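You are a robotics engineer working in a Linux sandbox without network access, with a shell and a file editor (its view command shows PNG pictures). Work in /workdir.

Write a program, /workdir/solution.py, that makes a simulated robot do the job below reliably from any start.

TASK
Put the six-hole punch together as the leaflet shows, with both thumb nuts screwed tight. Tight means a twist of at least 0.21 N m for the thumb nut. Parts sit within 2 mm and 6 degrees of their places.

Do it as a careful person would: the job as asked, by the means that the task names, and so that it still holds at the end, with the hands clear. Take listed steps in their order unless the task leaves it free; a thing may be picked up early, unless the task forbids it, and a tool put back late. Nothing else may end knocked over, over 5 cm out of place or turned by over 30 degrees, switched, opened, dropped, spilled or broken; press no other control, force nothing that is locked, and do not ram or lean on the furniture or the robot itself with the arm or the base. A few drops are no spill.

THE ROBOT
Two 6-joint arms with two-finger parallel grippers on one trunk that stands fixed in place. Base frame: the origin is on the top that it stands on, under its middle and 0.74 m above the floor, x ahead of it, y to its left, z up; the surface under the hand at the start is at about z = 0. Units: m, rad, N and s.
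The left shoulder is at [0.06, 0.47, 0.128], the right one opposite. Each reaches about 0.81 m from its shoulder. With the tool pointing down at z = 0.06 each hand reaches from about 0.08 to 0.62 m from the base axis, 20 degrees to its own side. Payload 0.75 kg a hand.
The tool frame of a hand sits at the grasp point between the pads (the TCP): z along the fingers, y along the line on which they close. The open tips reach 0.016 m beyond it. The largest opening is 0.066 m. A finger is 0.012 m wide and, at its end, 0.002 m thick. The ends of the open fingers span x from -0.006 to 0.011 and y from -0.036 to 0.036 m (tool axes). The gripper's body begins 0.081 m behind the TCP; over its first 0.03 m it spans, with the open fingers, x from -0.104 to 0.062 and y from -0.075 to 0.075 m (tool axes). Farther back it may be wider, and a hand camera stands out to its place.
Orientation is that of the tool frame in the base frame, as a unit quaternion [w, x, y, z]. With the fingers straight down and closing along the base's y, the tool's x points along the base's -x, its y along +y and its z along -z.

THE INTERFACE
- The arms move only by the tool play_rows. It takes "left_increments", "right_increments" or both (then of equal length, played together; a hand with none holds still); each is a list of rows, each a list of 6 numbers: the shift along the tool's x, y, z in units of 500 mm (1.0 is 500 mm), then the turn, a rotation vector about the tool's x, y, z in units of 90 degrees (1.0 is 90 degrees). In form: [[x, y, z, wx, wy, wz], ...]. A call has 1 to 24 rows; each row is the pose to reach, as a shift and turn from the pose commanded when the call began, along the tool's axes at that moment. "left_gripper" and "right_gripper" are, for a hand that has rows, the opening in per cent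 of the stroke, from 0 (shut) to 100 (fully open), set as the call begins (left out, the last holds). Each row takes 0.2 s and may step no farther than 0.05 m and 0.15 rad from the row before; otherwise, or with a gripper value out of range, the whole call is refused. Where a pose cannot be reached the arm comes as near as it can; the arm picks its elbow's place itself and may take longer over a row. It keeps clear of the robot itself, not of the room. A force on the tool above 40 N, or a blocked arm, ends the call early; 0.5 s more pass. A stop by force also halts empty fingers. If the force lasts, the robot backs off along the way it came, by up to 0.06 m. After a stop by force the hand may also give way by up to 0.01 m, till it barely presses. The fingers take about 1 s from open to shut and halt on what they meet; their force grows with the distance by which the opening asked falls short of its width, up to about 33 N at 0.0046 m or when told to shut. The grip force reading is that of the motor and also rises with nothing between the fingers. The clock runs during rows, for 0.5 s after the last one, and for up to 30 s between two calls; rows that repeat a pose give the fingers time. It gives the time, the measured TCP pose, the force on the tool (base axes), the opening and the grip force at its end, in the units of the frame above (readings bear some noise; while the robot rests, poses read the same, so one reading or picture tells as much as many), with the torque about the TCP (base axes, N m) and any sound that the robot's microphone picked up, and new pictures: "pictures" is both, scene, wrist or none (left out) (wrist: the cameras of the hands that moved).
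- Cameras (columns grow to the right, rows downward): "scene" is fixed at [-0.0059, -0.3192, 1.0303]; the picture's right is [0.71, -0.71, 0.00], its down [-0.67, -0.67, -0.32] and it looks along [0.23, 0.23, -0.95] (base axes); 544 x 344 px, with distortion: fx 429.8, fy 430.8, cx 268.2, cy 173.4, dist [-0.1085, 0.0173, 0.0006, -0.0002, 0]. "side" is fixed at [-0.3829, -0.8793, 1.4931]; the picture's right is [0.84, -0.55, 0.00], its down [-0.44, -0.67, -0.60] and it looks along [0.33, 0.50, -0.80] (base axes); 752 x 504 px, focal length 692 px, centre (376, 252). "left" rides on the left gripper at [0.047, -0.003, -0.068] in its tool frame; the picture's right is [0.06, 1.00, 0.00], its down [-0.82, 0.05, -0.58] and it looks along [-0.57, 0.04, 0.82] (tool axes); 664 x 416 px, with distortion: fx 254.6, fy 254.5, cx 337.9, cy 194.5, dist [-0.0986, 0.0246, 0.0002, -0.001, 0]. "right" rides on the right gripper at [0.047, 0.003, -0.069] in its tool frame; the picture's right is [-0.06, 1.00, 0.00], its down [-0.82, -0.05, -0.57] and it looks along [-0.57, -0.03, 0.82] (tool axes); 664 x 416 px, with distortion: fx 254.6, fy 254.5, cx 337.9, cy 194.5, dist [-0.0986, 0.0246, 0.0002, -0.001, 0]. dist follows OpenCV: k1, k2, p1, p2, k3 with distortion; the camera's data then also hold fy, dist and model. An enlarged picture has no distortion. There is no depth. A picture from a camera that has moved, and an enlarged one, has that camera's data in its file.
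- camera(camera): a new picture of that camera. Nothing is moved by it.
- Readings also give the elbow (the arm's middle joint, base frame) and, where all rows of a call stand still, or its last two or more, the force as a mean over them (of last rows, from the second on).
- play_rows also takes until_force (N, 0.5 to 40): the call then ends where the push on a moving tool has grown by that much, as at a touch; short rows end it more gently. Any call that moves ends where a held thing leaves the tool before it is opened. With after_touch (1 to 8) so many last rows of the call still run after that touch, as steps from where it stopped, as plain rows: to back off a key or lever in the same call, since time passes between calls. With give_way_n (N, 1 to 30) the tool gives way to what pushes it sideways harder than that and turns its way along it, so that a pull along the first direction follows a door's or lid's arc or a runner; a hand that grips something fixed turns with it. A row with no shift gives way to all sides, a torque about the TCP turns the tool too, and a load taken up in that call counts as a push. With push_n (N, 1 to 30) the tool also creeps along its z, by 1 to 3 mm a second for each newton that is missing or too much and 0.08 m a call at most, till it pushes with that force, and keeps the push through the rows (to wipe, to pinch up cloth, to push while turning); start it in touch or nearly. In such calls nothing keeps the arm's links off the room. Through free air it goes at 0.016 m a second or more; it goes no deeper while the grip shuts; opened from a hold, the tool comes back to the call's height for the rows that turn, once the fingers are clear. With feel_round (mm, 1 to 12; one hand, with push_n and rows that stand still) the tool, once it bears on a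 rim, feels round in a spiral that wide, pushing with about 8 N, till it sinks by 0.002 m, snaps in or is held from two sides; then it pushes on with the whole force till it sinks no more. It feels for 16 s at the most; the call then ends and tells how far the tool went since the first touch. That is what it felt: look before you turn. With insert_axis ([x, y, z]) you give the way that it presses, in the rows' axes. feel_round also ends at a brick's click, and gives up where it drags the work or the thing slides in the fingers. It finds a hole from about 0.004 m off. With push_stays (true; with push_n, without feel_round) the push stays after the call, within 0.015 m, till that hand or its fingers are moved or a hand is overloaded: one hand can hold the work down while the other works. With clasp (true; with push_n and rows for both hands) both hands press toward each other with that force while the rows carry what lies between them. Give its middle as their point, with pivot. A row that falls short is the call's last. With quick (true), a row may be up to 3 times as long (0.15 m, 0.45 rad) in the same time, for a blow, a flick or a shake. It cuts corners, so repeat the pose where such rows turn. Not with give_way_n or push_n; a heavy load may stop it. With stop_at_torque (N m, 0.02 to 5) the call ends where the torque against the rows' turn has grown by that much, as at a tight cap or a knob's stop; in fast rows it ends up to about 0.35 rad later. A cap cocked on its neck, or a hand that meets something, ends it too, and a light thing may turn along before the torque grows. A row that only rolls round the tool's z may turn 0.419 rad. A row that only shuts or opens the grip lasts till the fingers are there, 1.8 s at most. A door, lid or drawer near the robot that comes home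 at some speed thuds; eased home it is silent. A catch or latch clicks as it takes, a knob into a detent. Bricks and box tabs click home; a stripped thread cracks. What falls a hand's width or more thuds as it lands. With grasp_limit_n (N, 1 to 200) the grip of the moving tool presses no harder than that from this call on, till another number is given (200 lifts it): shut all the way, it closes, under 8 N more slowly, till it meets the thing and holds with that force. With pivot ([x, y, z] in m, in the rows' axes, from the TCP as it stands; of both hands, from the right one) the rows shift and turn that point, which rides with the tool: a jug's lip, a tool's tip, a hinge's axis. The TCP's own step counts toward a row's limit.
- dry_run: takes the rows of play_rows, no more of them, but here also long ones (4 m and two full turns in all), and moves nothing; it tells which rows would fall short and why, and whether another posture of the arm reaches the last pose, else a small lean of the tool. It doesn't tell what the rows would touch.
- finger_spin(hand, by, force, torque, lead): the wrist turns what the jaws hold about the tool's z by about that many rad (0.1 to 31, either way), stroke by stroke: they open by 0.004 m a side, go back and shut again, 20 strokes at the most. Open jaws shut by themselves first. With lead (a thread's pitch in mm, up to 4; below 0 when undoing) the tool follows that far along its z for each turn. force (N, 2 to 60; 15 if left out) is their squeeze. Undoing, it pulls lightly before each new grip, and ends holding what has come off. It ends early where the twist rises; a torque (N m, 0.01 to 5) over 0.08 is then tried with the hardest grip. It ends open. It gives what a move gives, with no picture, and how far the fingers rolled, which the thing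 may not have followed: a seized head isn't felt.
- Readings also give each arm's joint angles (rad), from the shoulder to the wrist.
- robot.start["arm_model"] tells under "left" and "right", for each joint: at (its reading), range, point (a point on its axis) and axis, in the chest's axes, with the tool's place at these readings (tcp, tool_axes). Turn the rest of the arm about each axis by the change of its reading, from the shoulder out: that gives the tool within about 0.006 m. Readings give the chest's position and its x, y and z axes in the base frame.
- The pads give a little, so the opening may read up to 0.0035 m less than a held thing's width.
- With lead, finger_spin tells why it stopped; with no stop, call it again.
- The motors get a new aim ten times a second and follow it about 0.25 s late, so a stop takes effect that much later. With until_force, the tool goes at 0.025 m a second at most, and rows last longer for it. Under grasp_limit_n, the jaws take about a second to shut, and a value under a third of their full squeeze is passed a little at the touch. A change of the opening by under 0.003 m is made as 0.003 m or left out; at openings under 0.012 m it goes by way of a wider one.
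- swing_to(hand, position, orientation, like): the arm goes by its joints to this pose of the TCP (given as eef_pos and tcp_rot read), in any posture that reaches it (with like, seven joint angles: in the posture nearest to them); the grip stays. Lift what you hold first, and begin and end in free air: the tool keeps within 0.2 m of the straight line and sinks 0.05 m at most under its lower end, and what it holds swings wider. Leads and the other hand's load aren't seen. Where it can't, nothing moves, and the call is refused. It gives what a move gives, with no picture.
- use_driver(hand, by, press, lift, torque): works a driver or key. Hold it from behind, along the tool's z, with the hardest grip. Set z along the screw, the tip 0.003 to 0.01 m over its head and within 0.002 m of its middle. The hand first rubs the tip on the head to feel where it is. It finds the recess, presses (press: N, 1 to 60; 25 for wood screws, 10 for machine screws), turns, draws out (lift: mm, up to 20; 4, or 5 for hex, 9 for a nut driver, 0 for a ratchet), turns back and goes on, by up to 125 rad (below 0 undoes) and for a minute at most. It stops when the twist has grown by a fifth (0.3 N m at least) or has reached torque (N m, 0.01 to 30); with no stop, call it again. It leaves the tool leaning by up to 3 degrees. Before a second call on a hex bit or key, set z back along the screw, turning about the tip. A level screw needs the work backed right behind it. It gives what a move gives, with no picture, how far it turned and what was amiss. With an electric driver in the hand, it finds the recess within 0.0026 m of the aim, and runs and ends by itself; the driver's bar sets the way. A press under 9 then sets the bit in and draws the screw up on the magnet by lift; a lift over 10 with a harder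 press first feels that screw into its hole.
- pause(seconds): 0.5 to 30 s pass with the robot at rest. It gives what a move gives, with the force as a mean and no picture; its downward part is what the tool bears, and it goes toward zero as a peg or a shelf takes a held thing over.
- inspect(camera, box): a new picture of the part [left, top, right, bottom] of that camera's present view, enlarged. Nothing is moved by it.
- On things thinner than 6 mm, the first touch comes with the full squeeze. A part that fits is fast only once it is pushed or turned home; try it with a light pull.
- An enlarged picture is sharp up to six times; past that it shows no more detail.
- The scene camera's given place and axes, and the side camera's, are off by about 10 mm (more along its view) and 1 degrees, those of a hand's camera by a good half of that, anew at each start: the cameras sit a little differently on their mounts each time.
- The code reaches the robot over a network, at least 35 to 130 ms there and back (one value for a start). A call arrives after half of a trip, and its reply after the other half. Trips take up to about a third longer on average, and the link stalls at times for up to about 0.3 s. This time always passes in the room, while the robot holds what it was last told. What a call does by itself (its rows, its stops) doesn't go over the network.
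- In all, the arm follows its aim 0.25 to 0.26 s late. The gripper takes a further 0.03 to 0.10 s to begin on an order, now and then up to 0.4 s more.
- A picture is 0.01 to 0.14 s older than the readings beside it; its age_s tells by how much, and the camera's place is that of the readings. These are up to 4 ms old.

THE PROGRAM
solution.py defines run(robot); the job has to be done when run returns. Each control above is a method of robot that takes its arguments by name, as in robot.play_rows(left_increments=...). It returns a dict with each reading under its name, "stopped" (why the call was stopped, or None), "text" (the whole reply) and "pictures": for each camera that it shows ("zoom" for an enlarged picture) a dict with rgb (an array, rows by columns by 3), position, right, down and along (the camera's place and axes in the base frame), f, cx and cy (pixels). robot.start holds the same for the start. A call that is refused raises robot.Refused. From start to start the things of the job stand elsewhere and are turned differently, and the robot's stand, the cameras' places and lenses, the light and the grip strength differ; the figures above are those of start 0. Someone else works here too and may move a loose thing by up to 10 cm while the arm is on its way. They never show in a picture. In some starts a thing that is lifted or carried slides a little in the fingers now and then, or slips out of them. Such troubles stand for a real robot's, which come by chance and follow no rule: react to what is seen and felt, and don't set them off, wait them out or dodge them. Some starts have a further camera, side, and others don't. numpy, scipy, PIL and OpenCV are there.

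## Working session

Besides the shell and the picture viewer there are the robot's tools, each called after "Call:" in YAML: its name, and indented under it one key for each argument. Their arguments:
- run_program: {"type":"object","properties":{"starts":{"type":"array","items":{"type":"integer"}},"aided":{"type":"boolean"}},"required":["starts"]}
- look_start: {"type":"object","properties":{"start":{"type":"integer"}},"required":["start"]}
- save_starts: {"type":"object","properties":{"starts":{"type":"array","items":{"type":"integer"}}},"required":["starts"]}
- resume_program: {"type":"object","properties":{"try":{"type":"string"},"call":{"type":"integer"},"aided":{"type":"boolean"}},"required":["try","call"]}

Start 0 reads:
time: 0.0
left_eef_pos: [0.2808, 0.2167, 0.2949]
left_tcp_rot: [-0.003, 0.001, 1.0, 0.003]
left_wrist_force: [-0.6, -0.6, 0.5]
left_moment: [0.05, 0.01, -0.03]
left_grip_width: 0.066
left_gripper_force: 0.0
left_joint angles: [0.855, -0.049, 0.0, 1.405, 0.0, 1.794, 0.853]
left_elbow: [0.0889, 0.4362, 0.4309]
right_eef_pos: [0.3532, -0.0284, 0.2131]
right_tcp_rot: [-0.003, -0.001, 1.0, -0.006]
right_wrist_force: [0.9, 0.0, 0.6]
right_moment: [-0.03, -0.01, 0.02]
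right_grip_width: 0.066
right_gripper_force: 0.0
right_joint angles: [0.984, 0.812, 0.0, 0.342, 0.0, 2.002, 0.983]
right_elbow: [0.2029, -0.2551, 0.2909]
chest position: [-0.0, -0.0001, 0.1281]
chest axes: [[1.0, 0.0, 0.0], [0.0, 1.0, 0.0], [0.0, 0.0, 1.0]]
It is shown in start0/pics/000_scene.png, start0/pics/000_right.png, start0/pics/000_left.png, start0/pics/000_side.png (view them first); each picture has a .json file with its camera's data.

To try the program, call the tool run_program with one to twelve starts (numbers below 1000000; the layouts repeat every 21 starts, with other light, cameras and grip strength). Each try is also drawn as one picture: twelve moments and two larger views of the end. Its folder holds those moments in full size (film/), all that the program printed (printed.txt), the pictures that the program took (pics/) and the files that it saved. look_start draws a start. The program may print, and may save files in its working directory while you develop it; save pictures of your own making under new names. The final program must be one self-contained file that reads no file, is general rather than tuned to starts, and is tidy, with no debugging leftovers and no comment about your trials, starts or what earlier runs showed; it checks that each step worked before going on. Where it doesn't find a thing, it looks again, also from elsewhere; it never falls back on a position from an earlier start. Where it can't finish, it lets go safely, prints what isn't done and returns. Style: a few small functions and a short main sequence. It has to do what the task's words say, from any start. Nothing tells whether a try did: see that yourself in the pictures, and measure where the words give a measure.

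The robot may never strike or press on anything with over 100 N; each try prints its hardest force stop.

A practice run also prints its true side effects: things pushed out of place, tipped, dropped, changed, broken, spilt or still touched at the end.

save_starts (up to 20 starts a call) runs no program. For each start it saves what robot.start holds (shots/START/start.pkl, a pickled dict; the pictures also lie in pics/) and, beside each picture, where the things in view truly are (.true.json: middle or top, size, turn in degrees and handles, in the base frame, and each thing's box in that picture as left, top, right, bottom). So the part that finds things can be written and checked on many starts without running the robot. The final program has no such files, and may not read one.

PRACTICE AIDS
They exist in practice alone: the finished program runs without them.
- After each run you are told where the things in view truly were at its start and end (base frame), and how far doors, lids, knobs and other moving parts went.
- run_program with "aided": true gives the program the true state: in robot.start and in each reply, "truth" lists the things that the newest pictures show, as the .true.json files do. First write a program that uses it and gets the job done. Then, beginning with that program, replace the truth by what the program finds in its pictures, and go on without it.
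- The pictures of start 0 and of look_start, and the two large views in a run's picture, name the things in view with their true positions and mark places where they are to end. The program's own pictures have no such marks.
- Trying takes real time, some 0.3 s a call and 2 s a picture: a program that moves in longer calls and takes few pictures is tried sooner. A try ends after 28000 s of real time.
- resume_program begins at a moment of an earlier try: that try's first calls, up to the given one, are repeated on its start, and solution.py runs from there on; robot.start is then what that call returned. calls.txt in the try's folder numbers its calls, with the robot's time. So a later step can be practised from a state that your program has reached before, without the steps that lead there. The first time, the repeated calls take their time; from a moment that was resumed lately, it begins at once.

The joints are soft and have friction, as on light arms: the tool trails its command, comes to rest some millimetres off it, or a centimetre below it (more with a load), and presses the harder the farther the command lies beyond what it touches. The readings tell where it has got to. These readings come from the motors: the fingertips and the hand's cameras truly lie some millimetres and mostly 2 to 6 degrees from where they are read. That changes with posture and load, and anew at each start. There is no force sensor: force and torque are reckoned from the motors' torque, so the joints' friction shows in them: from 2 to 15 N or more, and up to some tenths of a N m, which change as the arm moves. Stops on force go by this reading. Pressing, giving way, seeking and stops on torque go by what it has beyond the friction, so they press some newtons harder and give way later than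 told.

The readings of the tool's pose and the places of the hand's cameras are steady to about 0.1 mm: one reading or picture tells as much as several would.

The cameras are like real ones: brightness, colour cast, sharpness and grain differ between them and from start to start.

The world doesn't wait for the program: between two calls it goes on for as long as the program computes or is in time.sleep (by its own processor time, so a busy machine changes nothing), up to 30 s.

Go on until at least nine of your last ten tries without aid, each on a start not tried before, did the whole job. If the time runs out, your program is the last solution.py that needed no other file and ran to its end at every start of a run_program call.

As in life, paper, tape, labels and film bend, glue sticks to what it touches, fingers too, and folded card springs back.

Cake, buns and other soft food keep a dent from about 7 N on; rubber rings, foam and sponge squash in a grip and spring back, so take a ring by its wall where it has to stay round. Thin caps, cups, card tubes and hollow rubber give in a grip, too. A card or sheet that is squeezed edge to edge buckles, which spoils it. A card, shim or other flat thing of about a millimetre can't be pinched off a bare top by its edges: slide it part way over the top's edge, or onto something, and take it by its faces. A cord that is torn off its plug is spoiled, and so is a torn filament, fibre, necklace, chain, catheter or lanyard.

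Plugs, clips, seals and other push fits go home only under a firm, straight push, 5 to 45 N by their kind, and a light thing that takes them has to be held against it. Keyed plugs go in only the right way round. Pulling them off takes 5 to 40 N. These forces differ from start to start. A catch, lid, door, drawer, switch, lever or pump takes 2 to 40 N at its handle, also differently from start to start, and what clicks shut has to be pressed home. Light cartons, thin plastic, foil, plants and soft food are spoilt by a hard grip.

```bash
cd /workdir; ls -laR . | head -60; for f in start0/pics/*.json; do echo $f; cat $f; echo; done; nproc; free -g; python3 -V
```

```text
.:
total 16
drwxr-xr-x  4 agent agent 4096 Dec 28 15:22 .
drwxr-xr-x 22 root  root  4096 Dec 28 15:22 ..
drwxr-xr-x  2 agent agent 4096 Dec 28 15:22 pics
drwxr-xr-x  3 agent agent 4096 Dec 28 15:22 start0

./pics:
total 8
drwxr-xr-x 2 agent agent 4096 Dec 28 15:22 .
drwxr-xr-x 4 agent agent 4096 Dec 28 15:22 ..

./start0:
total 12
drwxr-xr-x 3 agent agent 4096 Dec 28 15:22 .
drwxr-xr-x 4 agent agent 4096 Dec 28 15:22 ..
drwxr-xr-x 2 agent agent 4096 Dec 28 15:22 pics

./start0/pics:
total 1584
drwxr-xr-x 2 agent agent   4096 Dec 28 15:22 .
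drwxr-xr-x 3 agent agent   4096 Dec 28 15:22 ..
-rw-r--r-- 1 agent agent    274 Jan  1  1970 000_left.json
-rw-r--r-- 1 agent agent 322783 Jan  1  1970 000_left.png
-rw-r--r-- 1 agent agent    276 Jan  1  1970 000_right.json
-rw-r--r-- 1 agent agent 362487 Jan  1  1970 000_right.png
-rw-r--r-- 1 agent agent    279 Jan  1  1970 000_scene.json
-rw-r--r-- 1 agent agent 328872 Jan  1  1970 000_scene.png
-rw-r--r-- 1 agent agent    199 Jan  1  1970 000_side.json
-rw-r--r-- 1 agent agent 577503 Jan  1  1970 000_side.png
start0/pics/000_left.json
{"position": [0.2331, 0.2144, 0.3629], "right": [-0.06, 0.9981, 0.0075], "down": [0.8195, 0.0449, 0.5713], "along": [0.5699, 0.0404, -0.8206], "f": 254.6, "cx": 337.9, "cy": 194.5, "fy": 254.5, "dist": [-0.0986, 0.0246, 0.0002, -0.001, 0], "model": "radial", "age_s": 0.014}
start0/pics/000_right.json
{"position": [0.3069, -0.0254, 0.2819], "right": [0.0574, 0.9983, -0.013], "down": [0.821, -0.0398, 0.5696], "along": [0.568, -0.0434, -0.8219], "f": 254.6, "cx": 337.9, "cy": 194.5, "fy": 254.5, "dist": [-0.0986, 0.0246, 0.0002, -0.001, 0], "model": "radial", "age_s": 0.017}
start0/pics/000_scene.json
{"position": [-0.0059, -0.3192, 1.0303], "right": [0.7087, -0.7055, 0.0], "down": [-0.6674, -0.6705, -0.3239], "along": [0.2285, 0.2295, -0.9461], "f": 429.8, "cx": 268.2, "cy": 173.4, "fy": 430.8, "dist": [-0.1085, 0.0173, 0.0006, -0.0002, 0], "model": "radial", "age_s": 0.039}
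start0/pics/000_side.json
{"position": [-0.3829, -0.8793, 1.4931], "right": [0.8382, -0.5453, 0.0], "down": [-0.4366, -0.6712, -0.599], "along": [0.3267, 0.5021, -0.8007], "f": 692.4, "cx": 376.0, "cy": 252.0, "age_s": 0.048}
2
               total        used        free      shared  buff/cache   available
Mem:               3           0           3           0           0           3
Swap:              0           0           0
Python 3.13.15
```

View /workdir/start0/pics/000_scene.png

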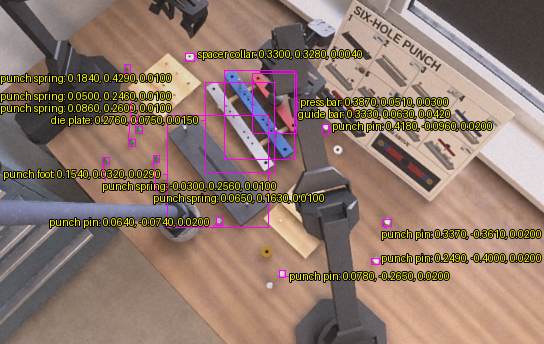

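View /workdir/start0/pics/000_right.png

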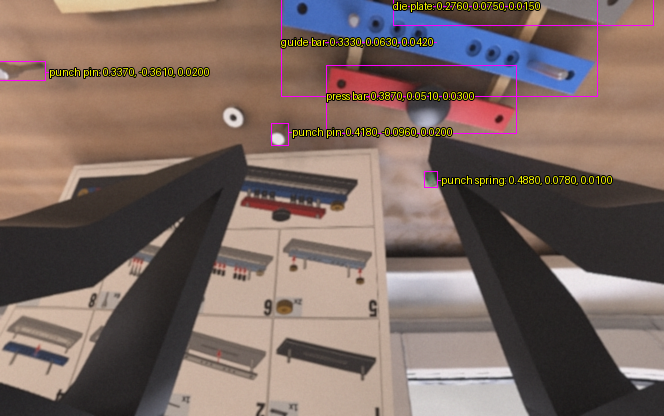

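View /workdir/start0/pics/000_left.png

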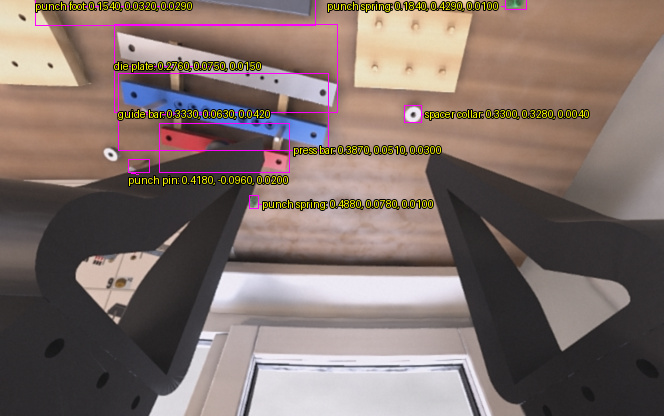

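View /workdir/start0/pics/000_side.png

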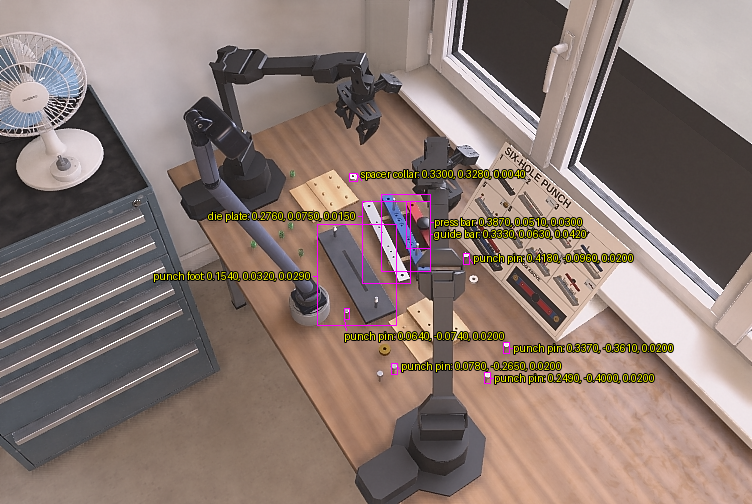

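Call:
save_starts:
  starts: [0,1,2,3,4,5,6,7,8,9,10,11,12,13,14,15,16,17,18,19]

```text
shots/0: start.pkl, pics/000_scene.true.json, pics/000_right.true.json, pics/000_left.true.json, pics/000_side.true.json
shots/1: start.pkl, pics/000_scene.true.json, pics/000_right.true.json, pics/000_left.true.json, pics/000_side.true.json
shots/2: start.pkl, pics/000_scene.true.json, pics/000_right.true.json, pics/000_left.true.json, pics/000_side.true.json
shots/3: start.pkl, pics/000_scene.true.json, pics/000_right.true.json, pics/000_left.true.json, pics/000_side.true.json
shots/4: start.pkl, pics/000_scene.true.json, pics/000_right.true.json, pics/000_left.true.json, pics/000_side.true.json
shots/5: start.pkl, pics/000_scene.true.json, pics/000_right.true.json, pics/000_left.true.json, pics/000_side.true.json
shots/6: start.pkl, pics/000_scene.true.json, pics/000_right.true.json, pics/000_left.true.json, pics/000_side.true.json
shots/7: start.pkl, pics/000_scene.true.json, pics/000_right.true.json, pics/000_left.true.json, pics/000_side.true.json
shots/8: start.pkl, pics/000_scene.true.json, pics/000_right.true.json, pics/000_left.true.json, pics/000_side.true.json
shots/9: start.pkl, pics/000_scene.true.json, pics/000_right.true.json, pics/000_left.true.json, pics/000_side.true.json
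shots/10: start.pkl, pics/000_scene.true.json, pics/000_right.true.json, pics/000_left.true.json, pics/000_side.true.json
shots/11: start.pkl, pics/000_scene.true.json, pics/000_right.true.json, pics/000_left.true.json, pics/000_side.true.json
shots/12: start.pkl, pics/000_scene.true.json, pics/000_right.true.json, pics/000_left.true.json, pics/000_side.true.json
shots/13: start.pkl, pics/000_scene.true.json, pics/000_right.true.json, pics/000_left.true.json, pics/000_side.true.json
shots/14: start.pkl, pics/000_scene.true.json, pics/000_right.true.json, pics/000_left.true.json, pics/000_side.true.json
shots/15: start.pkl, pics/000_scene.true.json, pics/000_right.true.json, pics/000_left.true.json, pics/000_side.true.json
shots/16: start.pkl, pics/000_scene.true.json, pics/000_right.true.json, pics/000_left.true.json, pics/000_side.true.json
shots/17: start.pkl, pics/000_scene.true.json, pics/000_right.true.json, pics/000_left.true.json, pics/000_side.true.json
shots/18: start.pkl, pics/000_scene.true.json, pics/000_right.true.json, pics/000_left.true.json, pics/000_side.true.json
shots/19: start.pkl, pics/000_scene.true.json, pics/000_right.true.json, pics/000_left.true.json, pics/000_side.true.json
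```

```bash
cd /workdir; ls -R shots/0; cat shots/0/pics/000_scene.true.json; echo; python3 -c "
import pickle
s=pickle.load(open('shots/0/start.pkl','rb'))
for k,v in s.items():
    if k=='pictures':
        for c,p in v.items(): print(c,{a:(b if a!='rgb' else b.shape) for a,b in p.items()})
    else: print(k,':',v)
"; pip list 2>/dev/null
```

```text
shots/0:
pics
start.pkl

shots/0/pics:
000_left.json
000_left.png
000_left.true.json
000_right.json
000_right.png
000_right.true.json
000_scene.json
000_scene.png
000_scene.true.json
000_side.json
000_side.png
000_side.true.json
{"time_s": 0.0, "things": [{"name": "punch foot", "centre": [0.154, 0.032, 0.029], "size": [0.31, 0.086, 0.058], "yaw": 83.0, "tilt": 0, "foot_top_z": [0.0, 0.058], "box": [167, 115, 268, 227]}, {"name": "die plate", "centre": [0.276, 0.075, 0.015], "size": [0.284, 0.03, 0.006], "yaw": -102.0, "tilt": 0, "foot_top_z": [0.012, 0.018], "box": [205, 82, 274, 172]}, {"name": "guide bar", "centre": [0.333, 0.063, 0.042], "size": [0.284, 0.03, 0.059], "yaw": -102.0, "tilt": 0, "foot_top_z": [0.012, 0.071], "box": [224, 70, 294, 159]}, {"name": "press bar", "centre": [0.387, 0.051, 0.03], "size": [0.19, 0.04, 0.035], "yaw": -102.0, "tilt": 0, "foot_top_z": [0.012, 0.047], "box": [252, 73, 296, 133]}, {"name": "punch spring", "centre": [0.086, 0.26, 0.01], "size": [0.013, 0.013, 0.02], "yaw": -92.0, "tilt": 0, "foot_top_z": [0.0, 0.02], "box": [135, 126, 142, 133]}, {"name": "punch spring", "centre": [-0.03, 0.256, 0.01], "size": [0.013, 0.013, 0.02], "yaw": 51.0, "tilt": 0, "foot_top_z": [0.0, 0.02], "box": [102, 157, 109, 164]}, {"name": "punch spring", "centre": [0.184, 0.429, 0.01], "size": [0.013, 0.013, 0.02], "yaw": 31.0, "tilt": 0, "foot_top_z": [0.0, 0.02], "box": [124, 64, 130, 72]}, {"name": "punch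 spring", "centre": [0.488, 0.078, 0.01], "size": [0.013, 0.013, 0.02], "yaw": 144.0, "tilt": 0, "foot_top_z": [0.0, 0.02]}, {"name": "punch spring", "centre": [0.065, 0.163, 0.01], "size": [0.013, 0.013, 0.02], "yaw": 142.0, "tilt": 0, "foot_top_z": [0.0, 0.02], "box": [153, 155, 159, 162]}, {"name": "punch spring", "centre": [0.05, 0.246, 0.01], "size": [0.013, 0.013, 0.02], "yaw": 178.0, "tilt": 0, "foot_top_z": [0.0, 0.02], "box": [128, 139, 135, 146]}, {"name": "spacer collar", "centre": [0.33, 0.328, 0.004], "size": [0.022, 0.022, 0.008], "yaw": 42.0, "tilt": 0, "foot_top_z": [0.0, 0.008], "box": [185, 53, 194, 61]}, {"name": "punch pin", "centre": [0.418, -0.096, 0.02], "size": [0.014, 0.014, 0.04], "yaw": 174.0, "tilt": 0, "foot_top_z": [0.0, 0.04], "box": [322, 124, 328, 134]}, {"name": "punch pin", "centre": [0.064, -0.074, 0.02], "size": [0.014, 0.014, 0.04], "yaw": 96.0, "tilt": 0, "foot_top_z": [0.0, 0.04], "box": [216, 217, 222, 225]}, {"name": "punch pin", "centre": [0.078, -0.265, 0.02], "size": [0.014, 0.014, 0.04], "yaw": -42.0, "tilt": 0, "foot_top_z": [0.0, 0.04], "box": [279, 270, 285, 277]}, {"name": "punch pin", "centre": [0.337, -0.361, 0.02], "size": [0.014, 0.014, 0.04], "yaw": -152.0, "tilt": 0, "foot_top_z": [0.0, 0.04], "box": [382, 219, 391, 226]}, {"name": "punch pin", "centre": [0.249, -0.4, 0.02], "size": [0.014, 0.014, 0.04], "yaw": 39.0, "tilt": 0, "foot_top_z": [0.0, 0.04], "box": [371, 258, 379, 264]}]}
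stopped : None
text : time: 0.0
left_eef_pos: [0.2808, 0.2167, 0.2949]
left_tcp_rot: [-0.003, 0.001, 1.0, 0.003]
left_wrist_force: [-0.6, -0.6, 0.5]
left_moment: [0.05, 0.01, -0.03]
left_grip_width: 0.066
left_gripper_force: 0.0
left_joint angles: [0.855, -0.049, 0.0, 1.405, 0.0, 1.794, 0.853]
left_elbow: [0.0889, 0.4362, 0.4309]
right_eef_pos: [0.3532, -0.0284, 0.2131]
right_tcp_rot: [-0.003, -0.001, 1.0, -0.006]
right_wrist_force: [0.9, 0.0, 0.6]
right_moment: [-0.03, -0.01, 0.02]
right_grip_width: 0.066
right_gripper_force: 0.0
right_joint angles: [0.984, 0.812, 0.0, 0.342, 0.0, 2.002, 0.983]
right_elbow: [0.2029, -0.2551, 0.2909]
chest position: [-0.0, -0.0001, 0.1281]
chest axes: [[1.0, 0.0, 0.0], [0.0, 1.0, 0.0], [0.0, 0.0, 1.0]]
time : 0.0
left_eef_pos : [0.2808, 0.2167, 0.2949]
left_tcp_rot : [-0.003, 0.001, 1.0, 0.003]
left_wrist_force : [-0.6, -0.6, 0.5]
left_moment : [0.05, 0.01, -0.03]
left_grip_width : 0.066
left_gripper_force : 0.0
left_joint angles : [0.855, -0.049, 0.0, 1.405, 0.0, 1.794, 0.853]
left_elbow : [0.0889, 0.4362, 0.4309]
right_eef_pos : [0.3532, -0.0284, 0.2131]
right_tcp_rot : [-0.003, -0.001, 1.0, -0.006]
right_wrist_force : [0.9, 0.0, 0.6]
right_moment : [-0.03, -0.01, 0.02]
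right_grip_width : 0.066
right_gripper_force : 0.0
right_joint angles : [0.984, 0.812, 0.0, 0.342, 0.0, 2.002, 0.983]
right_elbow : [0.2029, -0.2551, 0.2909]
chest position : [-0.0, -0.0001, 0.1281]
chest axes : [[1.0, 0.0, 0.0], [0.0, 1.0, 0.0], [0.0, 0.0, 1.0]]
scene {'position': array([-0.0059, -0.3192,  1.0303]), 'right': array([ 0.7087, -0.7055,  0.    ]), 'down': array([-0.6674, -0.6705, -0.3239]), 'along': array([ 0.2285,  0.2295, -0.9461]), 'f': 429.8, 'cx': 268.2, 'cy': 173.4, 'fy': 430.8, 'dist': array([-0.1085,  0.0173,  0.0006, -0.0002,  0.    ]), 'model': 'radial', 'age_s': 0.039, 'rgb': (344, 544, 3)}
right {'position': array([ 0.3069, -0.0254,  0.2819]), 'right': array([ 0.0574,  0.9983, -0.013 ]), 'down': array([ 0.821 , -0.0398,  0.5696]), 'along': array([ 0.568 , -0.0434, -0.8219]), 'f': 254.6, 'cx': 337.9, 'cy': 194.5, 'fy': 254.5, 'dist': array([-0.0986,  0.0246,  0.0002, -0.001 ,  0.    ]), 'model': 'radial', 'age_s': 0.017, 'rgb': (416, 664, 3)}
left {'position': array([0.2331, 0.2144, 0.3629]), 'right': array([-0.06  ,  0.9981,  0.0075]), 'down': array([0.8195, 0.0449, 0.5713]), 'along': array([ 0.5699,  0.0404, -0.8206]), 'f': 254.6, 'cx': 337.9, 'cy': 194.5, 'fy': 254.5, 'dist': array([-0.0986,  0.0246,  0.0002, -0.001 ,  0.    ]), 'model': 'radial', 'age_s': 0.014, 'rgb': (416, 664, 3)}
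side {'position': array([-0.3829, -0.8793,  1.4931]), 'right': array([ 0.8382, -0.5453,  0.    ]), 'down': array([-0.4366, -0.6712, -0.599 ]), 'along': array([ 0.3267,  0.5021, -0.8007]), 'f': 692.4, 'cx': 376.0, 'cy': 252.0, 'age_s': 0.048, 'rgb': (504, 752, 3)}
arm_model : {'left': {'at': [0.85469, -0.04922, 0.0, 1.40551, -0.0007, 1.79472, 0.85277], 'range': [[-3.05433, 3.05433], [-1.81514, 1.22173], [0.0, 0.0], [0.03491, 3.10669], [-3.05433, 3.05433], [-1.8326, 2.19911], [-3.05433, 3.05433]], 'point': [[0.06, 0.47, -0.048], [0.06, 0.47, 0.0], [0.06, 0.47, 0.0], [0.0894, 0.4363, 0.3026], [0.2176, 0.2888, 0.3452], [0.2818, 0.2151, 0.3665], [0.2812, 0.2159, 0.2617]], 'axis': [[0.0, 0.0, -1.0], [0.7544, 0.6564, 0.0], [0.0, 0.0, 0.0], [0.7544, 0.6564, 0.0], [-0.6414, 0.7371, -0.2129], [0.7543, 0.6566, 0.0007], [0.0056, -0.0075, 1.0]], 'slides': [False, False, False, False, False, False, False], 'tcp': [0.2807, 0.2166, 0.1667], 'tool_axes': [[-1.0, 0.0009, 0.0048], [0.001, 1.0, 0.0075], [-0.0048, 0.0075, -1.0]]}, 'right': {'at': [0.98471, 0.8114, 0.0, 0.34278, 0.0, 2.00207, 0.98262], 'range': [[-3.05433, 3.05433], [-1.81514, 1.22173], [0.0, 0.0], [0.03491, 3.10669], [-3.05433, 3.05433], [-1.8326, 2.19911], [-3.05433, 3.05433]], 'point': [[0.06, -0.47, -0.048], [0.06, -0.47, 0.0], [0.06, -0.47, 0.0], [0.203, -0.2546, 0.1634], [0.3041, -0.1022, 0.2444], [0.3547, -0.026, 0.2848], [0.3539, -0.0273, 0.1801]], 'axis': [[0.0, 0.0, 1.0], [-0.8331, 0.5531, 0.0], [0.0, 0.0, 0.0], [-0.8331, 0.5531, 0.0], [0.5057, 0.7618, 0.4048], [-0.8331, 0.5531, -0.0001], [-0.0079, -0.0121, -0.9999]], 'slides': [False, False, False, False, False, False, False], 'tcp': [0.3532, -0.0284, 0.0851], 'tool_axes': [[-1.0, -0.0013, 0.0072], [-0.0014, 0.9999, -0.0121], [-0.0072, -0.0121, -0.9999]]}}
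```

```bash
cd /workdir; python3 -c "
import numpy,scipy,cv2,PIL
print(numpy.__version__,scipy.__version__,cv2.__version__,PIL.__version__)
for m in ['matplotlib','torch','sklearn','skimage','numba','mujoco']:
    try:
        __import__(m); print(m,'yes')
    except Exception as e: print(m,'no')
"; which gcc g++ cc; mkdir -p v; python3 -c "
import cv2
for c in ['scene','side']:
    im=cv2.imread(f'shots/0/pics/000_{c}.png')
    cv2.imwrite(f'v/s0_{c}.png',cv2.resize(im,None,fx=3 if c=='scene' else 2,fy=3 if c=='scene' else 2,interpolation=cv2.INTER_CUBIC))
"
```

```text
2.3.5 1.16.1 4.12.0 12.3.0
matplotlib no
torch no
sklearn no
skimage no
numba no
mujoco yeswhich: no gcc in (/usr/local/sbin:/usr/local/bin:/usr/sbin:/usr/bin:/sbin:/bin)
which: no g++ in (/usr/local/sbin:/usr/local/bin:/usr/sbin:/usr/bin:/sbin:/bin)
which: no cc in (/usr/local/sbin:/usr/local/bin:/usr/sbin:/usr/bin:/sbin:/bin)
```

View /workdir/v/s0_scene.png

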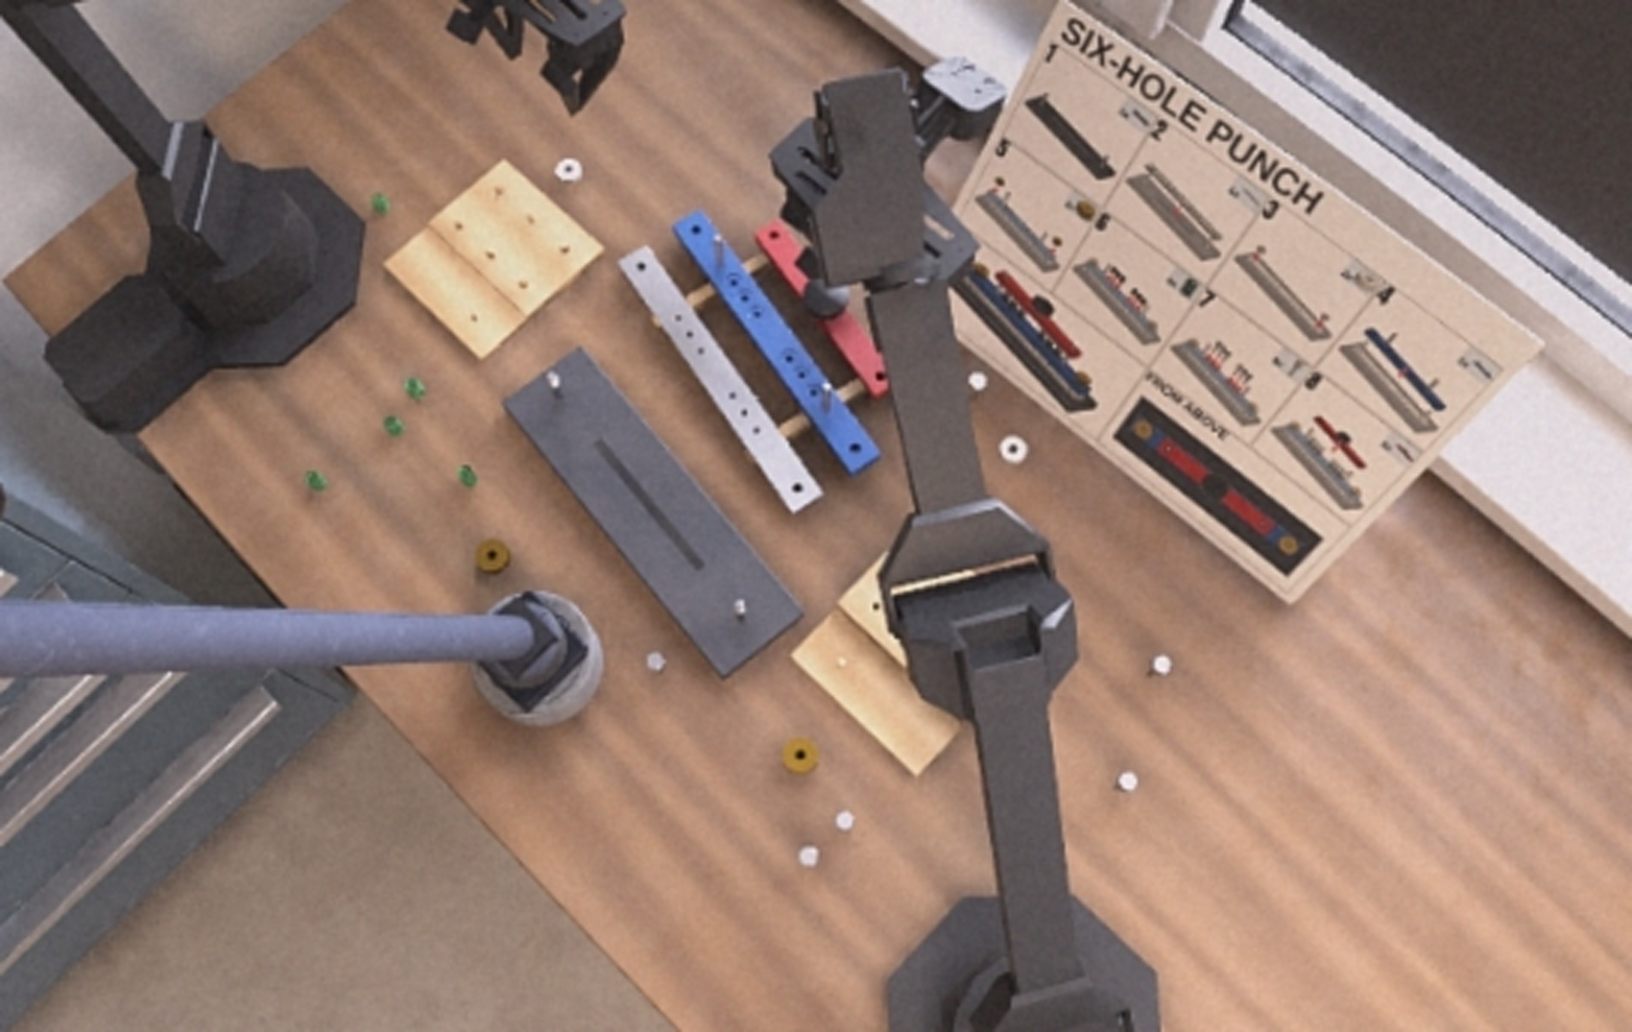

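```bash
cd /workdir; python3 -c "
import cv2,numpy as np
for g in range(0,20,6):
    ims=[]
    for s in range(g,min(g+6,20)):
        im=cv2.imread(f'shots/{s}/pics/000_scene.png')
        im=cv2.resize(im,None,fx=1.5,fy=1.5,interpolation=cv2.INTER_CUBIC)
        cv2.putText(im,str(s),(10,30),0,1,(0,255,255),2)
        ims.append(im)
    while len(ims)<6: ims.append(ims[0]*0)
    cv2.imwrite(f'v/grid{g}.png',np.vstack([np.hstack(ims[i:i+2]) for i in (0,2,4)]))
"
```

```text
(no output)
```

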